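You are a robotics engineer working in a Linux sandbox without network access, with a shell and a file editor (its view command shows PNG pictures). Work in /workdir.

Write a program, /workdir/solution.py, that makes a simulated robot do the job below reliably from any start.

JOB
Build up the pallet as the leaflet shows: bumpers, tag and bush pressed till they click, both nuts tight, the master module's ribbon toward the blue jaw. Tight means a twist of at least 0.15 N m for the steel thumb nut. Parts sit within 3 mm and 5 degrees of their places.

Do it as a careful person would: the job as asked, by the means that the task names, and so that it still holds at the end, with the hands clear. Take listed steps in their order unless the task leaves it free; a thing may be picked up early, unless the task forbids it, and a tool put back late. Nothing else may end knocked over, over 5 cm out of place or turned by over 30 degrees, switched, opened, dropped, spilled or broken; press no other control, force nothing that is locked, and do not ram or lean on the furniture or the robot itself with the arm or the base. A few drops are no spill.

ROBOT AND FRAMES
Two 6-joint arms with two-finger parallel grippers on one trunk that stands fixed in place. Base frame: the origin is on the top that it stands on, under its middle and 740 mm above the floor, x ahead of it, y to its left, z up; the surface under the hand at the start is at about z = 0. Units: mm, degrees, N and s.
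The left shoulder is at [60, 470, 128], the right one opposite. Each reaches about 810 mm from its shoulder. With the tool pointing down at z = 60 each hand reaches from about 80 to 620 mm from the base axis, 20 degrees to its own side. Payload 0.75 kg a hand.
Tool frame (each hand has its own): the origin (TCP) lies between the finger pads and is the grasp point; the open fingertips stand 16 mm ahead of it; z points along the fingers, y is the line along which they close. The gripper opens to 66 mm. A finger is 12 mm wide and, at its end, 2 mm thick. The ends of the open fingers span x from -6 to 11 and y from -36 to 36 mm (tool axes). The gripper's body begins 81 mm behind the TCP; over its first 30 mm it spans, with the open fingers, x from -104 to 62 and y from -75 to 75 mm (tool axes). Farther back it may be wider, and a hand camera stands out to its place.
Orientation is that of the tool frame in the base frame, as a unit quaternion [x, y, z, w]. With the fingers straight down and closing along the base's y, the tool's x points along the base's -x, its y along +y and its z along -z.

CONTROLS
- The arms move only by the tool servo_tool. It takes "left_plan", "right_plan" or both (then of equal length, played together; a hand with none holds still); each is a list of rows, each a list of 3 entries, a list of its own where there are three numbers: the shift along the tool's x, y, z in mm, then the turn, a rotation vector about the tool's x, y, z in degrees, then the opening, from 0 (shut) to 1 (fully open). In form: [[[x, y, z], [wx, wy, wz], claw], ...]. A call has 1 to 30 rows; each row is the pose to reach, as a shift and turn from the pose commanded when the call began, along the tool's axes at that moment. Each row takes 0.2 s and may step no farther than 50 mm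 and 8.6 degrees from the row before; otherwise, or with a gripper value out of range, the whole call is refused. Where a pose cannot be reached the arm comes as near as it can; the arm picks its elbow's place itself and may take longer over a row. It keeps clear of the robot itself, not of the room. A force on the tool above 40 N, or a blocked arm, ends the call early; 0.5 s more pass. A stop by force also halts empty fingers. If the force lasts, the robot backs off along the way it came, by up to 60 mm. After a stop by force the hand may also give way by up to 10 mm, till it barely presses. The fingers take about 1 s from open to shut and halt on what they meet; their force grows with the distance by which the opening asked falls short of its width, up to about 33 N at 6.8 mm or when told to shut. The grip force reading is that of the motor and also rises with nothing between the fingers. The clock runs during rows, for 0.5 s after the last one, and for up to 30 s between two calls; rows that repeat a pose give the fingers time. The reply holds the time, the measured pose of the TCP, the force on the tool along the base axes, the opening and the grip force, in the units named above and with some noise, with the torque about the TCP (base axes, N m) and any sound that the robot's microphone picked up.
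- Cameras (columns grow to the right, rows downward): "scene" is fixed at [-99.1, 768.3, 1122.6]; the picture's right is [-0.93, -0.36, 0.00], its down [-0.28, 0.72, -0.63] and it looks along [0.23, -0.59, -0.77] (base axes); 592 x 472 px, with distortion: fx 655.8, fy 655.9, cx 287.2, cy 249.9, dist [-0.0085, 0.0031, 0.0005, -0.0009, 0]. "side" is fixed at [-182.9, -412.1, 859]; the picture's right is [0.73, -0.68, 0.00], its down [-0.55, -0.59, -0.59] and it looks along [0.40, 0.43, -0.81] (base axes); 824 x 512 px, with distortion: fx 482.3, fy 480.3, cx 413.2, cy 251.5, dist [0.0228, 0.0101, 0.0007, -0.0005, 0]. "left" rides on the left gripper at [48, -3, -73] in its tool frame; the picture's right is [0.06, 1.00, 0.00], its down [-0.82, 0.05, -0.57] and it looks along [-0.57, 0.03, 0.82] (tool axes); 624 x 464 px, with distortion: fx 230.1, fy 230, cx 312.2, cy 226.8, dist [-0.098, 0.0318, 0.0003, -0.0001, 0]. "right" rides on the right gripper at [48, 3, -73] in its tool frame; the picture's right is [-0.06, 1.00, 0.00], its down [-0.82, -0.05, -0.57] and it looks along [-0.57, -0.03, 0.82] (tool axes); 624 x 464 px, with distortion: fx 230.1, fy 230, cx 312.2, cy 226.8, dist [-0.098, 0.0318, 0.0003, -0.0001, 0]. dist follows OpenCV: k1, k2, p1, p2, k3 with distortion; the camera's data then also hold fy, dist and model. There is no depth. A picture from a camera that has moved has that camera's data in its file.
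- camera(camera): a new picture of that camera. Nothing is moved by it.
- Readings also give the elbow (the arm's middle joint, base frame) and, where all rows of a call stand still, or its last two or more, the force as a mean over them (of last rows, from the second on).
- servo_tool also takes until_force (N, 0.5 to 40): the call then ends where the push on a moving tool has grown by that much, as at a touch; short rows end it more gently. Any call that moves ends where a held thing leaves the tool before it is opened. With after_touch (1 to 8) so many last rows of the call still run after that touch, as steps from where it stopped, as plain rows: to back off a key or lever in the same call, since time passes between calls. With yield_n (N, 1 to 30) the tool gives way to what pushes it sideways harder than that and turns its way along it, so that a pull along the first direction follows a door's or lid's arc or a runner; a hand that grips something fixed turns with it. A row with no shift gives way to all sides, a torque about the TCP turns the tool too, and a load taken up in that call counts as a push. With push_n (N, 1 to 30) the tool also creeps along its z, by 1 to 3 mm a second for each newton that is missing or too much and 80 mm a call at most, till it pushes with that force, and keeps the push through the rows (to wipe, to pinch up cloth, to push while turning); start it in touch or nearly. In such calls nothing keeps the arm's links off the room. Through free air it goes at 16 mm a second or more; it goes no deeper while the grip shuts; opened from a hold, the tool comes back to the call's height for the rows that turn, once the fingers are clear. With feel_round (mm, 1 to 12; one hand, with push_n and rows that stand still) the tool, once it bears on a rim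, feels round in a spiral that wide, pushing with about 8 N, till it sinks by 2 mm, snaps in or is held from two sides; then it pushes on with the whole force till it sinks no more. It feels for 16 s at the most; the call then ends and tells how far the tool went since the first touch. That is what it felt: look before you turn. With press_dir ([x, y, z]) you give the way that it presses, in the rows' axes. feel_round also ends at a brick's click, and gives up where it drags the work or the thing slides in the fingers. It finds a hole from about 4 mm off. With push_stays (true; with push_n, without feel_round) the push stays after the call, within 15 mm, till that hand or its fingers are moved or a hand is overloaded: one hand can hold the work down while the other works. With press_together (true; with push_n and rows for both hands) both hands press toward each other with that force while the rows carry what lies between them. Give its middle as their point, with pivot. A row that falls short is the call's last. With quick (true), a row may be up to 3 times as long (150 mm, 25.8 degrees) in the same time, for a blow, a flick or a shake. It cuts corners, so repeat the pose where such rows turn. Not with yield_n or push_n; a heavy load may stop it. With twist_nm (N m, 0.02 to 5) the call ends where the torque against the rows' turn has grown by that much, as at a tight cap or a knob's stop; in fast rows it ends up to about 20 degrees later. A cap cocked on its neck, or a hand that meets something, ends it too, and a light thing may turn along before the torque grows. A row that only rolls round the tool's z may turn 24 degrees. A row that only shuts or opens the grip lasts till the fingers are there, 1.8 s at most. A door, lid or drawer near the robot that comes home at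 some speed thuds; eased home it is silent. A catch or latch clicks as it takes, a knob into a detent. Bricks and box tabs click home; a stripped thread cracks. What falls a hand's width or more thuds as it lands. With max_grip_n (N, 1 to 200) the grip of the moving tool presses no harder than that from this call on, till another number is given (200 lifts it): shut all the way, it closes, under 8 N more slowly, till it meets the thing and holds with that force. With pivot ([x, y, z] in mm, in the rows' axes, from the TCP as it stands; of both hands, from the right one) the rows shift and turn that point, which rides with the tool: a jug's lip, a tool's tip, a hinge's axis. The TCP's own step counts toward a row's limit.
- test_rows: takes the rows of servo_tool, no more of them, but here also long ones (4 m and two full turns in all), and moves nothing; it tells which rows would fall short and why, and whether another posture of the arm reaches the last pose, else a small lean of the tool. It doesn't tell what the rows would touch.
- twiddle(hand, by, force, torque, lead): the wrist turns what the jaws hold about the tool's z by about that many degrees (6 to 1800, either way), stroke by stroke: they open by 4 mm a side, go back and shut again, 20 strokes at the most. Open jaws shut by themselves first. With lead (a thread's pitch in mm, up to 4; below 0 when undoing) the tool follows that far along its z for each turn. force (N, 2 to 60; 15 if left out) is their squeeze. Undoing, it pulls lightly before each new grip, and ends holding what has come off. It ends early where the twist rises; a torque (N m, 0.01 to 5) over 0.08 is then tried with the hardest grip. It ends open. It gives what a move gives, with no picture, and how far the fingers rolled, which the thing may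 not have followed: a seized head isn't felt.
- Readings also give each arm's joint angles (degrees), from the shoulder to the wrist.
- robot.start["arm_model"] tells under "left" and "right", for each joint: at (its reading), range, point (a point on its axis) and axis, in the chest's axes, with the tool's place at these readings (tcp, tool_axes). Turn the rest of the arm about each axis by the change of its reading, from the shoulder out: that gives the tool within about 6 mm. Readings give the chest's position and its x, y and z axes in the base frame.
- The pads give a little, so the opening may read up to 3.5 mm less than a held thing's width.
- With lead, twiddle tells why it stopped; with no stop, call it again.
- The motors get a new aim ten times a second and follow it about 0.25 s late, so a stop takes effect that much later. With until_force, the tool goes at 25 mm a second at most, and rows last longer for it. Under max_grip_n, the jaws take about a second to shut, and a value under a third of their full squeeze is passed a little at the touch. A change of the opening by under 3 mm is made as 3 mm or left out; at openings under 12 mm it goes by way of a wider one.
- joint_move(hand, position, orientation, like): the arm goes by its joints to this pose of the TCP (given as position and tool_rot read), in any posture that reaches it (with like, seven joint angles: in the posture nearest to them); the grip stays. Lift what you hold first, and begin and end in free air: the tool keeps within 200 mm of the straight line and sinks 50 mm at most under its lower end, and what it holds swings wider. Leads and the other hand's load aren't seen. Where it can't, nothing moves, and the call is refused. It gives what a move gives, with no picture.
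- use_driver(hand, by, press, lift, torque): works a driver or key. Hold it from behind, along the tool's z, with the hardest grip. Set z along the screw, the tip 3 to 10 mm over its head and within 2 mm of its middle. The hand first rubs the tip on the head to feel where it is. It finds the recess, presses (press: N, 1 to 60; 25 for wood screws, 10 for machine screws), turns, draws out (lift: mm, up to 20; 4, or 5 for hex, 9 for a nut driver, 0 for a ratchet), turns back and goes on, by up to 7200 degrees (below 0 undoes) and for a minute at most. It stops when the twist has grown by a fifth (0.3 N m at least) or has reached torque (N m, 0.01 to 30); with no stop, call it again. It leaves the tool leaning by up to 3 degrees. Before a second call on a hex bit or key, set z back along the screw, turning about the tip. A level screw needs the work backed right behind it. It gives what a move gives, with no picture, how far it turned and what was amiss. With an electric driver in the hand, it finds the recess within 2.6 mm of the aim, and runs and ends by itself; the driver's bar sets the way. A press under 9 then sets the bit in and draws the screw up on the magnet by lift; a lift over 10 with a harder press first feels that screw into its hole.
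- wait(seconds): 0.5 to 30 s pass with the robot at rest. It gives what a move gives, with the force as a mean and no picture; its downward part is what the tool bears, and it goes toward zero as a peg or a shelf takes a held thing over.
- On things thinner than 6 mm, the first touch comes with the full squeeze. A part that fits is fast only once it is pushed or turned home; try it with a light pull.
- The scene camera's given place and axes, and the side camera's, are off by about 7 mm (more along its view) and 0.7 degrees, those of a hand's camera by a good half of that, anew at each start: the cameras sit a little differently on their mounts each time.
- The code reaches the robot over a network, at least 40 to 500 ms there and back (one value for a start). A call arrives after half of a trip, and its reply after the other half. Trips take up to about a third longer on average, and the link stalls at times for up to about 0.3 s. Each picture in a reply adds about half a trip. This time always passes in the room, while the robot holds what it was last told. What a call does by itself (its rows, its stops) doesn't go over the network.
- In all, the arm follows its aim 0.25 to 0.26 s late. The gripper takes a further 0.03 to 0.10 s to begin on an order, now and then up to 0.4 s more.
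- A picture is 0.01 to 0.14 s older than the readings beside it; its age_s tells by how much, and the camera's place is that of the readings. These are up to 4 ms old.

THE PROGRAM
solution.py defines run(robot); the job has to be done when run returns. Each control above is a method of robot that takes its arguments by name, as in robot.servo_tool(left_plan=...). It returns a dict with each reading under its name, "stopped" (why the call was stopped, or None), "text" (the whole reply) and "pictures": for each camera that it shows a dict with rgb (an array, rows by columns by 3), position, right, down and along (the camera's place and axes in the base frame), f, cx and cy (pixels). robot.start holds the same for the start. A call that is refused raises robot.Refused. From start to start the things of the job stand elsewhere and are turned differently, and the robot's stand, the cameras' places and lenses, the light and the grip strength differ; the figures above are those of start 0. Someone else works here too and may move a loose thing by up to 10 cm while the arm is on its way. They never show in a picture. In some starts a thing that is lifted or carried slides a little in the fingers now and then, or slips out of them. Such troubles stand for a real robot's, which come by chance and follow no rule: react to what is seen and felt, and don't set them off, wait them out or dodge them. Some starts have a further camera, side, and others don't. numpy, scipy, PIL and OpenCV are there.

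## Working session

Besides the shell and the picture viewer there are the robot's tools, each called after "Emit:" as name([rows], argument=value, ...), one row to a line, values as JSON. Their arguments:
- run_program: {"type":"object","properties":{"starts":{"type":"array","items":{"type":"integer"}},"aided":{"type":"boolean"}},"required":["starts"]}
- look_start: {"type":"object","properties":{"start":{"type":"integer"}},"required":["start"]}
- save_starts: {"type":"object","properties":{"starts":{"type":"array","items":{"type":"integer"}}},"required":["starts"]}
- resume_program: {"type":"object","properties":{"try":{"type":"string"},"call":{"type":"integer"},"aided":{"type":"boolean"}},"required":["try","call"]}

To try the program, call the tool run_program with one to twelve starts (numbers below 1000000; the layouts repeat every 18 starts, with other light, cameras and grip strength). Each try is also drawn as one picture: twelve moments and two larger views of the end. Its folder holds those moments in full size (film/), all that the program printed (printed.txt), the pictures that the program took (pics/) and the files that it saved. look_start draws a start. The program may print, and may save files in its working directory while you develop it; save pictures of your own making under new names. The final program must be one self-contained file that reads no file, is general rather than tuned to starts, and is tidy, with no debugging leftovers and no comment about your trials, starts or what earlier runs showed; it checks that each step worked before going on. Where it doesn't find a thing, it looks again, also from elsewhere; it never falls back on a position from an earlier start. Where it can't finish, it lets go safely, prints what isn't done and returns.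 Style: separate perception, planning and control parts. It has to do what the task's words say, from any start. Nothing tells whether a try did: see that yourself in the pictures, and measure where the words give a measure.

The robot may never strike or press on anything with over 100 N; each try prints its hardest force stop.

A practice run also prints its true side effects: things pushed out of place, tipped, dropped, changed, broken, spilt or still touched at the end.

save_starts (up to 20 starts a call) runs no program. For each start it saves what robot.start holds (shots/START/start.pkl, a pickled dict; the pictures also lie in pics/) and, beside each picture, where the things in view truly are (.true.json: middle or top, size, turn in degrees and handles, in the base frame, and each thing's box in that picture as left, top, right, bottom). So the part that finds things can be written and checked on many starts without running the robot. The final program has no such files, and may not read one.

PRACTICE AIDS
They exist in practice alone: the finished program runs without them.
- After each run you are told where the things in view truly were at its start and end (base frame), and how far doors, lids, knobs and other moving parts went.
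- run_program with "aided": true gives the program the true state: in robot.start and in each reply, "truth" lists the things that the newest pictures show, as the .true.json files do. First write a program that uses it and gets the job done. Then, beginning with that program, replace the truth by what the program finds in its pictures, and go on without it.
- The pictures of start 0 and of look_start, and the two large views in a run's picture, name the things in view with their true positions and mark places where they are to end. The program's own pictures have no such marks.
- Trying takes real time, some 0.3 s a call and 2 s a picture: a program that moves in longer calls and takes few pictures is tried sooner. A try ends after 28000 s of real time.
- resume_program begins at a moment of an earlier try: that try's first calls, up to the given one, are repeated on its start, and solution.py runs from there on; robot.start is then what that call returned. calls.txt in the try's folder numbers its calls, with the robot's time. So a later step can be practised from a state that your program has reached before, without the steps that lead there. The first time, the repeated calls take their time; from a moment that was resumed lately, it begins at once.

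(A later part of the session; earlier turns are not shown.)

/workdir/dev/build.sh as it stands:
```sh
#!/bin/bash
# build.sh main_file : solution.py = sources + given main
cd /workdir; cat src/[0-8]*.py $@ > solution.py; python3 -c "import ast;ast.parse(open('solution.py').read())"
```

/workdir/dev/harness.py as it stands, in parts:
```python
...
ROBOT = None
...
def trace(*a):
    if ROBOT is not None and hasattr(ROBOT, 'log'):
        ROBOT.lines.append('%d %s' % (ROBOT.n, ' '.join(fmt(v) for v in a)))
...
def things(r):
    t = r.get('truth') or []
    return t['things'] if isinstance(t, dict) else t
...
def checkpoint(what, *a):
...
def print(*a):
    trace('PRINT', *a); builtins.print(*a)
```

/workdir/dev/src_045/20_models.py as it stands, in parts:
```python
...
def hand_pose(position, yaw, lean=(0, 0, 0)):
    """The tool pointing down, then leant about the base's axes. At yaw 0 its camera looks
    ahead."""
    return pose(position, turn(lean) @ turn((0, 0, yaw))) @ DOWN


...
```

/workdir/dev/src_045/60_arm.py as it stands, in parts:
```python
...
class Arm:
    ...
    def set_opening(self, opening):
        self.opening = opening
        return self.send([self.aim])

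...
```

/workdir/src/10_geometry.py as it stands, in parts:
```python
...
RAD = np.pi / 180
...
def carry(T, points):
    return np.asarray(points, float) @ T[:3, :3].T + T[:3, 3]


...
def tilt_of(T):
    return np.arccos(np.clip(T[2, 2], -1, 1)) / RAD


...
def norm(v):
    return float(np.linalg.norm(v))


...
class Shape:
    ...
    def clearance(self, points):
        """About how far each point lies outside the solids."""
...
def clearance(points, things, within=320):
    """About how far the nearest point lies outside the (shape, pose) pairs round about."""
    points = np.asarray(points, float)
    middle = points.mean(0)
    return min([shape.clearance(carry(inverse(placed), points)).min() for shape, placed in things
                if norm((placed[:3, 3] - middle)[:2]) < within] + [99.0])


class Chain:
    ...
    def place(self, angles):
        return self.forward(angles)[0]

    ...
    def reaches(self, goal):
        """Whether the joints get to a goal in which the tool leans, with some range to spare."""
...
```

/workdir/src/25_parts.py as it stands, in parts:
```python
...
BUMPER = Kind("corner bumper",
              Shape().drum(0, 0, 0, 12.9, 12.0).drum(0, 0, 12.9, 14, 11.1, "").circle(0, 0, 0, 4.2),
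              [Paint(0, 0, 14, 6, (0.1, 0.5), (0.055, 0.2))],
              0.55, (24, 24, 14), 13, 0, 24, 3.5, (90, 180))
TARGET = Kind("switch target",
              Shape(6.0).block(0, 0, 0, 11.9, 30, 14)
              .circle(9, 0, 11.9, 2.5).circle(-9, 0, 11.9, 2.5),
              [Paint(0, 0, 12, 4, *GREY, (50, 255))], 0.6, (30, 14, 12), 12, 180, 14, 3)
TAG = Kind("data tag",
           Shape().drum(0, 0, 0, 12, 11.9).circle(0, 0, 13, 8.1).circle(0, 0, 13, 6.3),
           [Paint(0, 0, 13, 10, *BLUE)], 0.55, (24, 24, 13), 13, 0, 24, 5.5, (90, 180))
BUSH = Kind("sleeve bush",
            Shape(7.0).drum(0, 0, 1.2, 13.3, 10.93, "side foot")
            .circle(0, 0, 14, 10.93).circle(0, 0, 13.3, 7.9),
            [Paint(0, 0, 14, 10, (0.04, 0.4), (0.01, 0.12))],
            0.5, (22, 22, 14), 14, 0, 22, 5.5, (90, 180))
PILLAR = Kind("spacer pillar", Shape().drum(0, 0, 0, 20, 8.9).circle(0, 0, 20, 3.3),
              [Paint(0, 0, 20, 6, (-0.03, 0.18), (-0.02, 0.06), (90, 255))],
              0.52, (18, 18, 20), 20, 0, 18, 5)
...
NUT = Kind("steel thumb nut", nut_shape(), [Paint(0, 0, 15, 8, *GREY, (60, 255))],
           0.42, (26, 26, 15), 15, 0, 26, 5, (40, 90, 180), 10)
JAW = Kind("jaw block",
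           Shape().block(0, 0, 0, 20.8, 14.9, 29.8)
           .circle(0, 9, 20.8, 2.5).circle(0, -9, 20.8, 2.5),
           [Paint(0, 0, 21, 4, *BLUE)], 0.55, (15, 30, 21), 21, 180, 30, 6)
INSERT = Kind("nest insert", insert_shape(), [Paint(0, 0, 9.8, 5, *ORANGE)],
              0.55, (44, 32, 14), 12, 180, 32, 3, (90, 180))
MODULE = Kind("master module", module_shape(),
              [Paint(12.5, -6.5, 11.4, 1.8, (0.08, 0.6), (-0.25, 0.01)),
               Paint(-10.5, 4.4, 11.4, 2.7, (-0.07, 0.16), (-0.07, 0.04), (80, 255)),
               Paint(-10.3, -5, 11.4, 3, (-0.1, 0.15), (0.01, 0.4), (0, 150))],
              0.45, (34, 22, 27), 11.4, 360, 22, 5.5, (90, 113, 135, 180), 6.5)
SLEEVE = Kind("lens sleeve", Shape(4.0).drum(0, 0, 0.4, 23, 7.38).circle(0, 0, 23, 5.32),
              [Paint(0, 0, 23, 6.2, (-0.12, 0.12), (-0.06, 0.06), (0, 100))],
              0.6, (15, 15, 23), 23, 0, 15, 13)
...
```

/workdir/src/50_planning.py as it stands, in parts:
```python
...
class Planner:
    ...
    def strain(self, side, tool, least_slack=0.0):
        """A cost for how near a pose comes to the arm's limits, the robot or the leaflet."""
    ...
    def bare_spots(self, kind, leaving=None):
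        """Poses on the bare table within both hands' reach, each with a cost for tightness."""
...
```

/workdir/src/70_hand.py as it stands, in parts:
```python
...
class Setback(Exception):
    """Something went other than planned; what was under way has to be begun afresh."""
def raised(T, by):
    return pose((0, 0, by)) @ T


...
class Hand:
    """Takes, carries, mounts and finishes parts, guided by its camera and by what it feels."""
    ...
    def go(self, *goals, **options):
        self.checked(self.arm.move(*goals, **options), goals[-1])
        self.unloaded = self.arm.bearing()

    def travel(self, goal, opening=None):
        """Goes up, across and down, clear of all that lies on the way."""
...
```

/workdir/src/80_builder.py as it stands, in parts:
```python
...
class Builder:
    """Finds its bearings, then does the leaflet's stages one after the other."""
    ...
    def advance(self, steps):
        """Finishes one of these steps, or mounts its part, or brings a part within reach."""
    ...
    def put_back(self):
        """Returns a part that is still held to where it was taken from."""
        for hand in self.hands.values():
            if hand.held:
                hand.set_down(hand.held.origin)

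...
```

```bash
cd /workdir; sed -n '68,82p;96,116p' runs/045_start125/trace.txt | cut -c1-170; cat > dev/exp_falls.py <<'E'

# full job, but the first part of each listed kind is let fall from a leaning hand on its way
_insert=Hand.insert; DROPPED=[]
def insert(self,step,seat_turn):
    kind=step.kind; rng=np.random.default_rng(int(abs(ROBOT.start['left_position'][0])*1000+abs(ROBOT.start['right_position'][1])*10)+len(DROPPED)+SEED)
    if kind in DROP_KINDS and kind not in DROPPED:
        DROPPED.append(kind); w=self.workplace; held=self.held; pl=BUILDER.planner; side=self.arm.side
        spots=[h.position for h in w.homes if all(norm((h.position-o.position)[:2])>45 for o in w.loose)]+[held.origin[:3,3]]+[s[:3,3] for s,t in pl.bare_spots(kind)[:3]]
        opts=[]
        for k in range(300):
            p=spots[rng.integers(len(spots))]; yaw=rng.uniform(-180,180); a=rng.choice([0,0,90,180,180,270]) if kind.period else rng.choice([0,180])
            lean=rng.uniform(38,55); h=rng.uniform(*HEIGHTS)
            T=hand_pose((p[0],p[1],h+16),yaw,lean*np.array([-np.sin((yaw+a)*RAD),np.cos((yaw+a)*RAD),0]))
            body=carry(T,pl.BODY)
            if pl.strain(side,T,25)<15 and body[:,2].min()>30 and clearance(body,w.things())>15 and self.arm.chain.reaches(T): break
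        else: return _insert(self,step,seat_turn)
        self.travel(T); self.arm.set_opening(66); trace('DROP',kind.name,p,lean,h,a)
        self.go(raised(self.arm.tool,30),opening=66); self.held=None
        raise Setback('DROPPED '+kind.name)
    _insert(self,step,seat_turn)
Hand.insert=insert
_examine=Builder.examine
def examine(self,kind,place):
    r=_examine(self,kind,place); c=[t for t in ROBOT.truth if t['name']==kind.name and norm(np.array(t['centre'][:2])-place[:2])<25]
    p=self.workplace.loose[-1] if r else None
    trace('EXAMINED',kind.name,place,r and round(tilt_of(p.pose)),'truth',[(t['centre'],t['tilt']) for t in c]); return r
Builder.examine=examine
def build(self):
    global BUILDER; BUILDER=self
    for stage in self.stages:
        try:
            for _ in range(self.SPARE_MOVES + 3 * len(stage)):
                steps = [step for step in stage if step not in self.done]
                if not steps: break
                checkpoint("state", self)
                try: self.advance(steps)
                except self.troubles as trouble: trace('PRINT',str(trouble))
            if not self.done.issuperset(stage): print('FAILED (moves)',stage[0].kind.name)
        except DeadEnd as e: print('FAILED',e)
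        except KeyError as e: print('no host')
        self.put_back()
Builder.build=build
DROP_KINDS=(BUMPER,TARGET,TAG,BUSH,PILLAR,NUT,INSERT,JAW,MODULE,SLEEVE); SEED=0; HEIGHTS=(35,70)
E
dev/build.sh dev/harness.py dev/exp_falls.py
```

```text
115   low [-0.8 -0.4 5.6 0.0] -0.00 3.11 
116   low [-0.7 -1.1 4.0 0.0] 0.53 4.00 
117   low [0.0 -0.6 2.1 0.2] 1.07 4.62 
118   low [0.0 -0.8 -1.6 0.1] 0.18 3.42 
118   low [0.0 -0.8 9.4 0.1] 0.18 3.42 
119   low [0.3 -0.1 7.2 0.1] 2.59 5.15 
120   low [0.4 0.1 7.0 0.1] 11.09 8.97 
121   low [0.4 0.2 6.8 0.0] 15.54 12.21 
122   low [0.4 0.3 6.8 0.0] 17.68 13.42 
123   low [0.4 0.4 6.7 0.0] 18.18 13.48 
123 seated bumper [0.4 0.4 0.7]
129 at seat ((0.92 77 [-0.3 0.2 1.3 0.2 0.3 0.0]) (0.93 77 [-0.4 0.1 1.7 0.2 0.1 0.0]))
129 TRUTH [-0.3 0.9] (15.00 29.00) 0 -70.00
129 STATE
129 ===== right finish corner bumper at (66, 66)
145 PRINT Trying again: the corner bumper at (66, 66) doesn't click
145 STATE
145 ===== right finish corner bumper at (66, 66)
149   low [0.3 2.3 13.6 0.1] 0.00 -40.34 
150   low [-0.9 1.2 9.6 0.2] 5.51 -41.68 
151   press [-0.8 1.2 1.6] 8.69 None
152   press [-0.8 1.2 1.6] 11.60 None
153   press [-0.8 1.2 1.4] 14.20 None
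154   press [-0.7 1.1 1.4] 15.69 None
155   press [-0.6 0.8 0.4] 17.10 snap
155 pushed [-0.6 0.8 0.4] 19.63 snap
157 at seat ((0.92 54 [-0.1 -0.2 -0.1 -0.2 0.5 -0.0]) (0.91 54 [-0.2 -0.3 -0.1 -0.6 0.7 0.0]))
157 TRUTH [0.2 0.8] (14.00 28.00) 0 -68.00
157 STATE
157 ===== right (relay [158.0 48.0]) [145.5 -335.5 0.7] 18.51
159 again corner bumper 0.82 67 [0.8 1.2 1.0 0.5 -0.1 -0.0]
161 again corner bumper 0.78 95 [-0.4 -0.4 0.7 -0.3 -0.3 0.0]
162   low [0.7 2.0 0.1 -0.1] 0.00 -23.67 
163 closed 23.10 [-1.7 0.6 0.3 -0.1 -0.0 0.2]
167 held (0.76 0.76) 91 [-2.0 0.1 0.3 -0.1 -1.7 -0.0]
168   low [-2.3 -3.6 2.7 0.4] 0.00 -37.59 
```

Emit:
run_program(starts=[130,131,132], aided=true)

```text
start 130: the program ran to its end; ended at 3891 s after 1912 calls; force stops 3, the hardest at 43 N; side effects: none; picture: runs/046_start130/film.png
truly, at the start (base frame, mm): switch target middle [256.0, -320.0, 10.0], turned 8.0 degrees; spacer pillar middle [211.0, 241.0, 14.0], turned -102.0 degrees; spacer pillar middle [280.0, -483.0, 14.0], turned -82.0 degrees; nest plate middle [258.0, 159.0, 13.0], turned -102.0 degrees; nest insert middle [324.0, -325.0, 11.0], turned -82.0 degrees; jaw block middle [334.0, -394.0, 15.0], turned -82.0 degrees; master module middle [344.0, -460.0, 18.0], turned 98.0 degrees; lens sleeve middle [184.0, 114.0, 16.0], turned -102.0 degrees; corner bumper middle [148.0, 255.0, 11.0], turned -102.0 degrees; corner bumper middle [215.0, -492.0, 11.0], turned -82.0 degrees; corner bumper middle [135.0, 198.0, 11.0], turned -102.0 degrees; corner bumper middle [207.0, -435.0, 11.0], turned -82.0 degrees; steel thumb nut middle [198.0, 183.0, 12.0], turned -102.0 degrees; steel thumb nut middle [271.0, -424.0, 12.0], turned -82.0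 degrees; data tag middle [122.0, 138.0, 11.0], turned -102.0 degrees; sleeve bush middle [198.0, -374.0, 11.0], turned -82.0 degrees
truly, at the end (base frame, mm): switch target middle [218.0, -152.0, 20.0], turned 94.0 degrees; spacer pillar middle [270.0, -64.0, 24.0], turned -98.0 degrees; spacer pillar middle [279.0, -180.0, 24.0], turned -70.0 degrees; nest plate middle [274.0, -122.0, 42.0], turned -86.0 degrees; nest insert middle [274.0, -109.0, 49.0], turned -86.0 degrees; jaw block middle [276.0, -141.0, 52.0], turned 94.0 degrees; master module middle [202.0, -444.0, 13.0], turned -66.0 degrees; lens sleeve middle [332.0, -117.0, 29.0], turned -11.0 degrees; corner bumper middle [204.0, -61.0, 21.0], turned -114.0 degrees; corner bumper middle [345.0, -183.0, 21.0], turned 107.0 degrees; corner bumper middle [213.0, -193.0, 21.0], turned -172.0 degrees; corner bumper middle [335.0, -52.0, 21.0], turned -51.0 degrees; steel thumb nut middle [270.0, -64.0, 49.0], turned -120.0 degrees; steel thumb nut middle [197.0, -405.0, 12.0], turned 141.0 degrees; data tag middle [288.0, -425.0, 16.0], turned 177.0 degrees; sleeve bush middle [332.0, -118.0, 21.0], turned -131.0 degrees
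FAILED (moves) steel thumb nut
FAILED (moves) master module
Not done: steel thumb nut at (58, 0), master module at (-11.75, 0)

start 131: the program ran to its end; ended at 2000 s after 1272 calls; force stops 0; side effects: none; picture: runs/046_start131/film.png
truly, at the start (base frame, mm): switch target middle [260.0, -208.0, 10.0], turned 23.0 degrees; spacer pillar middle [267.0, 385.0, 14.0], turned -92.0 degrees; spacer pillar middle [324.0, -360.0, 14.0], turned -67.0 degrees; nest plate middle [327.0, 312.0, 13.0], turned -92.0 degrees; nest insert middle [328.0, -196.0, 11.0], turned -67.0 degrees; jaw block middle [355.0, -261.0, 15.0], turned -67.0 degrees; master module middle [381.0, -322.0, 18.0], turned 113.0 degrees; lens sleeve middle [262.0, 255.0, 16.0], turned -92.0 degrees; corner bumper middle [202.0, 387.0, 11.0], turned -92.0 degrees; corner bumper middle [264.0, -386.0, 11.0], turned -67.0 degrees; corner bumper middle [200.0, 329.0, 11.0], turned -92.0 degrees; corner bumper middle [242.0, -332.0, 11.0], turned -67.0 degrees; steel thumb nut middle [265.0, 325.0, 12.0], turned -92.0 degrees; steel thumb nut middle [301.0, -305.0, 12.0], turned -67.0 degrees; data tag middle [197.0, 267.0, 11.0], turned -92.0 degrees; sleeve bush middle [218.0, -275.0, 11.0], turned -67.0 degrees
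truly, at the end (base frame, mm): switch target middle [217.0, -27.0, 20.0], turned 92.0 degrees; spacer pillar middle [275.0, 58.0, 24.0], turned -93.0 degrees; spacer pillar middle [275.0, -58.0, 24.0], turned -13.0 degrees; nest plate middle [222.0, 4.0, 29.0], turned -91.0 degrees; nest insert middle [328.0, -196.0, 11.0], turned -67.0 degrees; jaw block middle [355.0, -261.0, 15.0], turned -67.0 degrees; master module middle [381.0, -322.0, 18.0], turned 113.0 degrees; lens sleeve middle [334.0, -1.0, 29.0], turned -11.0 degrees; corner bumper middle [209.0, 66.0, 21.0], turned 135.0 degrees; corner bumper middle [209.0, -66.0, 21.0], turned -97.0 degrees; corner bumper middle [341.0, 66.0, 21.0], turned -78.0 degrees; corner bumper middle [341.0, -66.0, 21.0], turned -67.0 degrees; steel thumb nut middle [275.0, 324.0, 12.0], turned -105.0 degrees; steel thumb nut middle [308.0, -311.0, 12.0], turned -99.0 degrees; data tag middle [117.0, -4.0, 7.0], turned -31.0 degrees; sleeve bush middle [333.0, 0.0, 21.0], turned 78.0 degrees
FAILED a data tag is missing
FAILED a nest plate is missing
FAILED (moves) steel thumb nut
no host
no host
no host
Not done: data tag at (-26, -58), nest plate at (0, 0), steel thumb nut at (-58, 0), steel thumb nut at (58, 0), nest insert at (-11.75, 0), jaw block at (19.25, 0), master module at (-11.75, 0)

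start 132: the program ran to its end; ended at 2835 s after 1449 calls; force stops 0; side effects: none; picture: runs/046_start132/film.png
truly, at the start (base frame, mm): switch target middle [244.0, -126.0, 10.0], turned 25.0 degrees; spacer pillar middle [267.0, 459.0, 14.0], turned -90.0 degrees; spacer pillar middle [313.0, -276.0, 14.0], turned -65.0 degrees; nest plate middle [331.0, 390.0, 13.0], turned -90.0 degrees; nest insert middle [311.0, -112.0, 11.0], turned -65.0 degrees; jaw block middle [340.0, -176.0, 15.0], turned -65.0 degrees; master module middle [368.0, -237.0, 18.0], turned 115.0 degrees; lens sleeve middle [268.0, 329.0, 16.0], turned -90.0 degrees; corner bumper middle [202.0, 459.0, 11.0], turned -90.0 degrees; corner bumper middle [254.0, -303.0, 11.0], turned -65.0 degrees; corner bumper middle [203.0, 401.0, 11.0], turned -90.0 degrees; corner bumper middle [230.0, -251.0, 11.0], turned -65.0 degrees; steel thumb nut middle [268.0, 399.0, 12.0], turned -90.0 degrees; steel thumb nut middle [288.0, -222.0, 12.0], turned -65.0 degrees; data tag middle [203.0, 339.0, 11.0], turned -90.0 degrees; sleeve bush middle [204.0, -194.0, 11.0], turned -65.0 degrees
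truly, at the end (base frame, mm): switch target middle [213.0, 78.0, 20.0], turned -92.0 degrees; spacer pillar middle [273.0, 161.0, 24.0], turned 136.0 degrees; spacer pillar middle [271.0, 45.0, 24.0], turned -65.0 degrees; nest plate middle [272.0, 103.0, 42.0], turned -91.0 degrees; nest insert middle [273.0, 114.0, 49.0], turned 89.0 degrees; jaw block middle [271.0, 83.0, 52.0], turned -92.0 degrees; master module middle [273.0, 114.0, 66.0], turned -91.0 degrees; lens sleeve middle [330.0, 101.0, 29.0], turned 175.0 degrees; corner bumper middle [339.0, 167.0, 21.0], turned 132.0 degrees; corner bumper middle [204.0, 38.0, 21.0], turned -96.0 degrees; corner bumper middle [336.0, 35.0, 21.0], turned -91.0 degrees; corner bumper middle [207.0, 170.0, 21.0], turned -36.0 degrees; steel thumb nut middle [273.0, 161.0, 49.0], turned 63.0 degrees; steel thumb nut middle [271.0, 45.0, 49.0], turned -105.0 degrees; data tag middle [214.0, 130.0, 21.0], turned -73.0 degrees; sleeve bush middle [330.0, 101.0, 21.0], turned -102.0 degrees
The pallet is built up.
```

```bash
cd /workdir; ls; wc -l src/*.py; ls runs | tail -20; cat dev/exp_falls.py
```

```text
dev
pics
runs
shots
solution.py
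src
start0
   300 src/10_geometry.py
    50 src/20_models.py
   216 src/25_parts.py
   187 src/30_edges.py
   105 src/40_calibration.py
   305 src/45_views.py
   280 src/47_workplace.py
   282 src/50_planning.py
   192 src/60_arm.py
   309 src/70_hand.py
   290 src/80_builder.py
  2516 total
043_start209
043_start210
043_start211
044_start208
044_start210
045_start120
045_start121
045_start122
045_start123
045_start124
045_start125
045_start126
045_start127
045_start128
045_start129
045_start208
045_start210
046_start130
046_start131
046_start132

# full job, but the first part of each listed kind is let fall from a leaning hand on its way
_insert=Hand.insert; DROPPED=[]
def insert(self,step,seat_turn):
    kind=step.kind; rng=np.random.default_rng(int(abs(ROBOT.start['left_position'][0])*1000+abs(ROBOT.start['right_position'][1])*10)+len(DROPPED)+SEED)
    if kind in DROP_KINDS and kind not in DROPPED:
        DROPPED.append(kind); w=self.workplace; held=self.held; pl=BUILDER.planner; side=self.arm.side
        spots=[h.position for h in w.homes if all(norm((h.position-o.position)[:2])>45 for o in w.loose)]+[held.origin[:3,3]]+[s[:3,3] for s,t in pl.bare_spots(kind)[:3]]
        opts=[]
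        for k in range(300):
            p=spots[rng.integers(len(spots))]; yaw=rng.uniform(-180,180); a=rng.choice([0,0,90,180,180,270]) if kind.period else rng.choice([0,180])
            lean=rng.uniform(38,55); h=rng.uniform(*HEIGHTS)
            T=hand_pose((p[0],p[1],h+16),yaw,lean*np.array([-np.sin((yaw+a)*RAD),np.cos((yaw+a)*RAD),0]))
            body=carry(T,pl.BODY)
            if pl.strain(side,T,25)<15 and body[:,2].min()>30 and clearance(body,w.things())>15 and self.arm.chain.reaches(T): break
        else: return _insert(self,step,seat_turn)
        self.travel(T); self.arm.set_opening(66); trace('DROP',kind.name,p,lean,h,a)
        self.go(raised(self.arm.tool,30),opening=66); self.held=None
        raise Setback('DROPPED '+kind.name)
    _insert(self,step,seat_turn)
Hand.insert=insert
_examine=Builder.examine
def examine(self,kind,place):
    r=_examine(self,kind,place); c=[t for t in ROBOT.truth if t['name']==kind.name and norm(np.array(t['centre'][:2])-place[:2])<25]
    p=self.workplace.loose[-1] if r else None
    trace('EXAMINED',kind.name,place,r and round(tilt_of(p.pose)),'truth',[(t['centre'],t['tilt']) for t in c]); return r
Builder.examine=examine
def build(self):
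    global BUILDER; BUILDER=self
    for stage in self.stages:
        try:
            for _ in range(self.SPARE_MOVES + 3 * len(stage)):
                steps = [step for step in stage if step not in self.done]
                if not steps: break
                checkpoint("state", self)
                try: self.advance(steps)
                except self.troubles as trouble: trace('PRINT',str(trouble))
            if not self.done.issuperset(stage): print('FAILED (moves)',stage[0].kind.name)
        except DeadEnd as e: print('FAILED',e)
        except KeyError as e: print('no host')
        self.put_back()
Builder.build=build
DROP_KINDS=(BUMPER,TARGET,TAG,BUSH,PILLAR,NUT,INSERT,JAW,MODULE,SLEEVE); SEED=0; HEIGHTS=(35,70)
```

```bash
cd /workdir; cat src/80_builder.py
```

```text
# ======================================================================================
# The job
# ======================================================================================

SIDES = {"left": 1, "right": -1}


class DeadEnd(Exception):
    """The job can't go on."""


class Builder:
    """Finds its bearings, then does the leaflet's stages one after the other."""

    SWEEP = ((320, 0), (215, 0), (185, 14))     # x and lean of views that cover the table's depth
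    SPARE_MOVES = 14    # within one stage, for searching and for trying again

    def __init__(self, robot):
        start = robot.start
        chest = np.array(start["chest position"], float)
        chains = {side: Chain(start["arm_model"][side], chest) for side in SIDES}
        mounts = {}
        for side in SIDES:
            rotation = Rotation.from_quat(start[side + "_tool_rot"]).as_matrix()
            tool = pose(start[side + "_position"], rotation)
            mounts[side] = inverse(tool) @ Picture(start["pictures"][side]).given
        self.calibration = Calibration(chains, mounts)
        self.workplace = Workplace(self.calibration)
        self.planner = Planner(self.workplace, chains)
        self.sounds = []
        self.earlier_sounds = 0     # how many were heard before the last part was mounted
        self.hands = {side: Hand(Arm(robot, side, chains[side], self.calibration, self.sounds),
                                 self.workplace) for side in SIDES}
        self.troubles = (Setback, robot.Refused)
        self.out = set(SIDES)       # the hands that aren't parked
        self.stages = leaflet()
        self.done = set()

    # ---- the two hands

    def park(self, side):
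        hand = self.hands[side]
        hand.travel(hand_pose((280, 430 * SIDES[side], 170), 0))
        self.out.discard(side)

    def hand(self, side):
        """A hand, with the other one out of its way."""
        for other in self.out - {side}:
            self.park(other)
        self.out.add(side)
        return self.hands[side]

    def view_from(self, side, goal):
        hand = self.hand(side)
        hand.travel(goal, FULL_OPENING)
        return hand.arm.look()

    # ---- finding the pallet and the parts

    def overviews(self):
        for x in (260, 200, 320):
            for y in (40, -40, 150, -150):
                yield self.view_from("left" if y > 0 else "right", hand_pose((x, y, 200), 0))

    def locate_pallet(self, first_views):
        for view in itertools.chain(first_views, self.overviews()):
            fit = find_pallet(view, self.workplace.base_shape)
            if fit:
                return fit.placed
        raise DeadEnd("the pallet isn't to be seen")

    def regain_pallet(self):
        if not any(self.workplace.find_pallet_anew(view) for view in self.overviews()):
            raise DeadEnd("the pallet isn't to be seen")

    def calibrate(self, side):
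        """Looks at the pallet from several sides, to learn where the hand truly is."""
        chain, centre = self.hands[side].arm.chain, self.workplace.pallet[:3, 3]
        heading = chain.heading(centre)
        out, across, up = turn((0, 0, heading)).T
        centre = centre - out * max(chain.span(centre) - 500, 0)
        shape, seen, missed = self.workplace.base_shape, [], []
        for reach, height, roll, lean in ((10, 150, 0, 0 * out), (-60, 130, 0, -20 * across),
                                          (0, 110, 90, 18 * out), (10, 100, -90, -18 * out),
                                          (-20, 100, 150 * SIDES[side], 5 * across)):
            view = self.view_from(side, hand_pose(centre + reach * out + height * up,
                                                  heading + roll, lean))
            found = seen and view.sight_pallet(shape) or view.seek_pallet(shape)
            (seen if found else missed).append(view)
        seen += [view for view in missed if seen and view.sight_pallet(shape)]
        trace("calibrated", side, len(seen), self.calibration._own(side), self.calibration.values[-3:])  #dev
        if len(seen) < 3:
            raise DeadEnd("the {} hand doesn't see the pallet".format(side))
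        return seen

    def survey(self, side):
        """Notes the parts that lie on one side of the pallet."""
        y, found = self.workplace.pallet[1, 3] + 300 * SIDES[side], []
        for x, lean in self.SWEEP:
            view = self.view_from(side, hand_pose((x, y, 170), 0, (0, lean, 0)))
            found += self.workplace.see_parts(view, KINDS)
        if found:
            x, y, _ = np.median([part.position for part in found], axis=0)
            self.workplace.see_parts(self.view_from(side, hand_pose((x + 15, y, 130), 0)), KINDS)

    def get_bearings(self, start):
        views = [hand.arm.view_in(start) for hand in self.hands.values()]
        for view in views:
            view.sight_fingers()
        self.calibration.expect_pallet(self.locate_pallet(views))
        views = []
        for side in SIDES:
            views += self.calibrate(side)
            self.survey(side)
        self.workplace.see_table(views)
        self.workplace.homes = list(self.workplace.loose)
        trace("loose", [(p.kind.name[-6:], p.position, p.support) for p in self.workplace.loose])  #dev

    def search_views(self):
        """Views from where the hands are, then from all over the table."""
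        for side in list(self.out):
            x, y, _ = self.hands[side].arm.tool[:3, 3]
            for yaw in (0, 70 * SIDES[side]):
                yield self.view_from(side, off_mast(hand_pose((x, y, 140), yaw)))
        for height, yaw in ((150, 0), (110, 25)):
            for y in (300, 150, 450, 0, -150, -300, -450):
                for x, lean in self.SWEEP:
                    yield self.view_from("left" if y >= 0 else "right",
                                         hand_pose((x, y, height), yaw, (0, lean, 0)))

    def search(self, kind):
        """Looks for one more part of this kind: at first among the upright ones, if there is
        no reason to think that it has toppled."""
        workplace, examined = self.workplace, []
        known, upset, workplace.upset = len(workplace.parts_of(kind)), workplace.upset, True
        for view in self.search_views():
            if kind is PLATE:
                workplace.see_plate(view)
            elif not upset:
                workplace.see_parts(view, [kind])
            for place in workplace.suspects(view, kind) if upset and kind.falls else ():
                if all(norm(place - old) > 12 for old in examined):
                    examined.append(place)
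                    if self.examine(kind, place):
                        break
            if len(workplace.parts_of(kind)) > known:
                return
        views = self.views_of(workplace.pallet[:3, 3])
        for view in views:
            workplace.see_pallet(view)
        workplace.see_on_pallet(views, kind)
        if upset and len(workplace.parts_of(kind)) == known:
            raise DeadEnd("a {} is missing".format(kind.name))

    def views_of(self, place):
        side, tools = self.planner.outlooks(place)
        return [self.view_from(side, tool) for tool in tools]

    def examine(self, kind, place):
        """Looks at a place from three sides; tells whether a part of this kind lies there."""
        views = self.views_of(place)
        part = self.workplace.identify(views, kind, place) if len(views) > 1 else None
        if part:
            self.workplace.loose.append(part)
        return bool(part)

    # ---- building

    def mount(self, hand, transfer):
        step, self.earlier_sounds = transfer.step, len(self.sounds)
        hand.insert(step, transfer.seat_turn)
        hand.let_go()
        self.inspect(hand, step, 6.0 if step.finish == "screw" else 0.0)
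        if step.finish is None or step.finish == "click" and hand.clicked(self.earlier_sounds):
            self.done.add(step)

    def finish(self, step):
        """Presses a mounted part till it clicks, or tightens it, as its step asks."""
        side, turn_by = self.planner.stance(step)
        trace("=====", side, "finish", step)  #dev
        hand = self.hand(side)
        if step.finish == "click" and not hand.clicked(self.earlier_sounds):
            hand.press(step, turn_by)
        elif step.finish == "screw":
            if not hand.screw(step):
                raise Setback("the {} isn't tight".format(step))
        else:
            hand.hover(step, turn_by)
        self.inspect(hand, step)
        if step.finish == "click" and not hand.clicked(self.earlier_sounds):
            raise Setback("the {} doesn't click".format(step))
        self.done.add(step)

    def seat_views(self, hand, step):
        """A view of a step's seat from where the hand is, then from other sides."""
        yield hand.look_at(step)
        side, tools = self.planner.outlooks(self.workplace.seat(step)[:3, 3])
        for tool in tools:
            hand = self.hand(side)
            hand.travel(tool, FULL_OPENING)
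            yield hand.look_at(step)

    def inspect(self, hand, step, height=0.0):
        """Checks that a step's part sits in its place, or at this height over it."""
        workplace = self.workplace
        workplace.mounted.setdefault(step, inverse(workplace.pallet) @ workplace.seat(step))
        sightings = (workplace.see_at_seat(view, step, height)
                     for view in self.seat_views(hand, step))
        part = next(filter(None, sightings), None)
        checkpoint("truth", hand, step)  #dev
        if part:
            off = twist_between(workplace.seat(step), part.pose)
            if step.finish == "screw" or (norm(off[:2]) < 2.5 and off[2] < 3.5
                                          and tilt_of(part.pose) < 6):
                workplace.mount(step, part.pose)
                workplace.upset = False
                return
            workplace.loose.append(part)
        del workplace.mounted[step]
        workplace.upset = True
        raise Setback("the {} doesn't sit in its place".format(step))

    def advance(self, steps):
        """Finishes one of these steps, or mounts its part, or brings a part within reach."""
        self.put_back()
        if not self.workplace.pallet_known:
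            self.regain_pallet()
        for step in steps:
            if step in self.workplace.mounted:
                return self.finish(step)
        kind = steps[0].kind
        if len(self.workplace.parts_of(kind)) < len(steps):
            return self.search(kind)
        transfer = self.planner.next_transfer(steps)
        if transfer is None:
            self.workplace.loose.remove(self.workplace.parts_of(kind)[0])
            raise Setback("no hand gets at the {}".format(kind.name))
        trace("=====", transfer.side, transfer.step or ("relay", transfer.spot[:2, 3]), transfer.part.position, transfer.cost)  #dev
        hand = self.hand(transfer.side)
        hand.pick(transfer)
        if transfer.step:
            self.mount(hand, transfer)
        else:
            hand.set_down(transfer.spot)

    def put_back(self):
        """Returns a part that is still held to where it was taken from."""
        for hand in self.hands.values():
            if hand.held:
                hand.set_down(hand.held.origin)

    def build(self):
        for stage in self.stages:
            for _ in range(self.SPARE_MOVES + 3 * len(stage)):
                steps = [step for step in stage if step not in self.done]
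                if not steps:
                    break
                checkpoint("state", self)  #dev
                try:
                    self.advance(steps)
                except self.troubles as trouble:
                    print("Trying again:", trouble)
            if not self.done.issuperset(stage):
                raise DeadEnd("too many setbacks")

    def withdraw(self):
        """Lets go of what is held and takes the hands out of the way."""
        for _ in range(3):
            try:
                self.put_back()
                for side in list(self.out):
                    self.park(side)
                return
            except self.troubles as trouble:
                print("While withdrawing:", trouble)


def run(robot):
    builder = Builder(robot)
    try:
        builder.get_bearings(robot.start)
        builder.build()
    except (DeadEnd, Setback, robot.Refused) as reason:
        print("Giving up:", reason)
    finally:
        builder.withdraw()
    left = [str(step) for stage in builder.stages for step in stage if step not in builder.done]
    print("Not done: " + ", ".join(left) if left else "The pallet is built up.")
```

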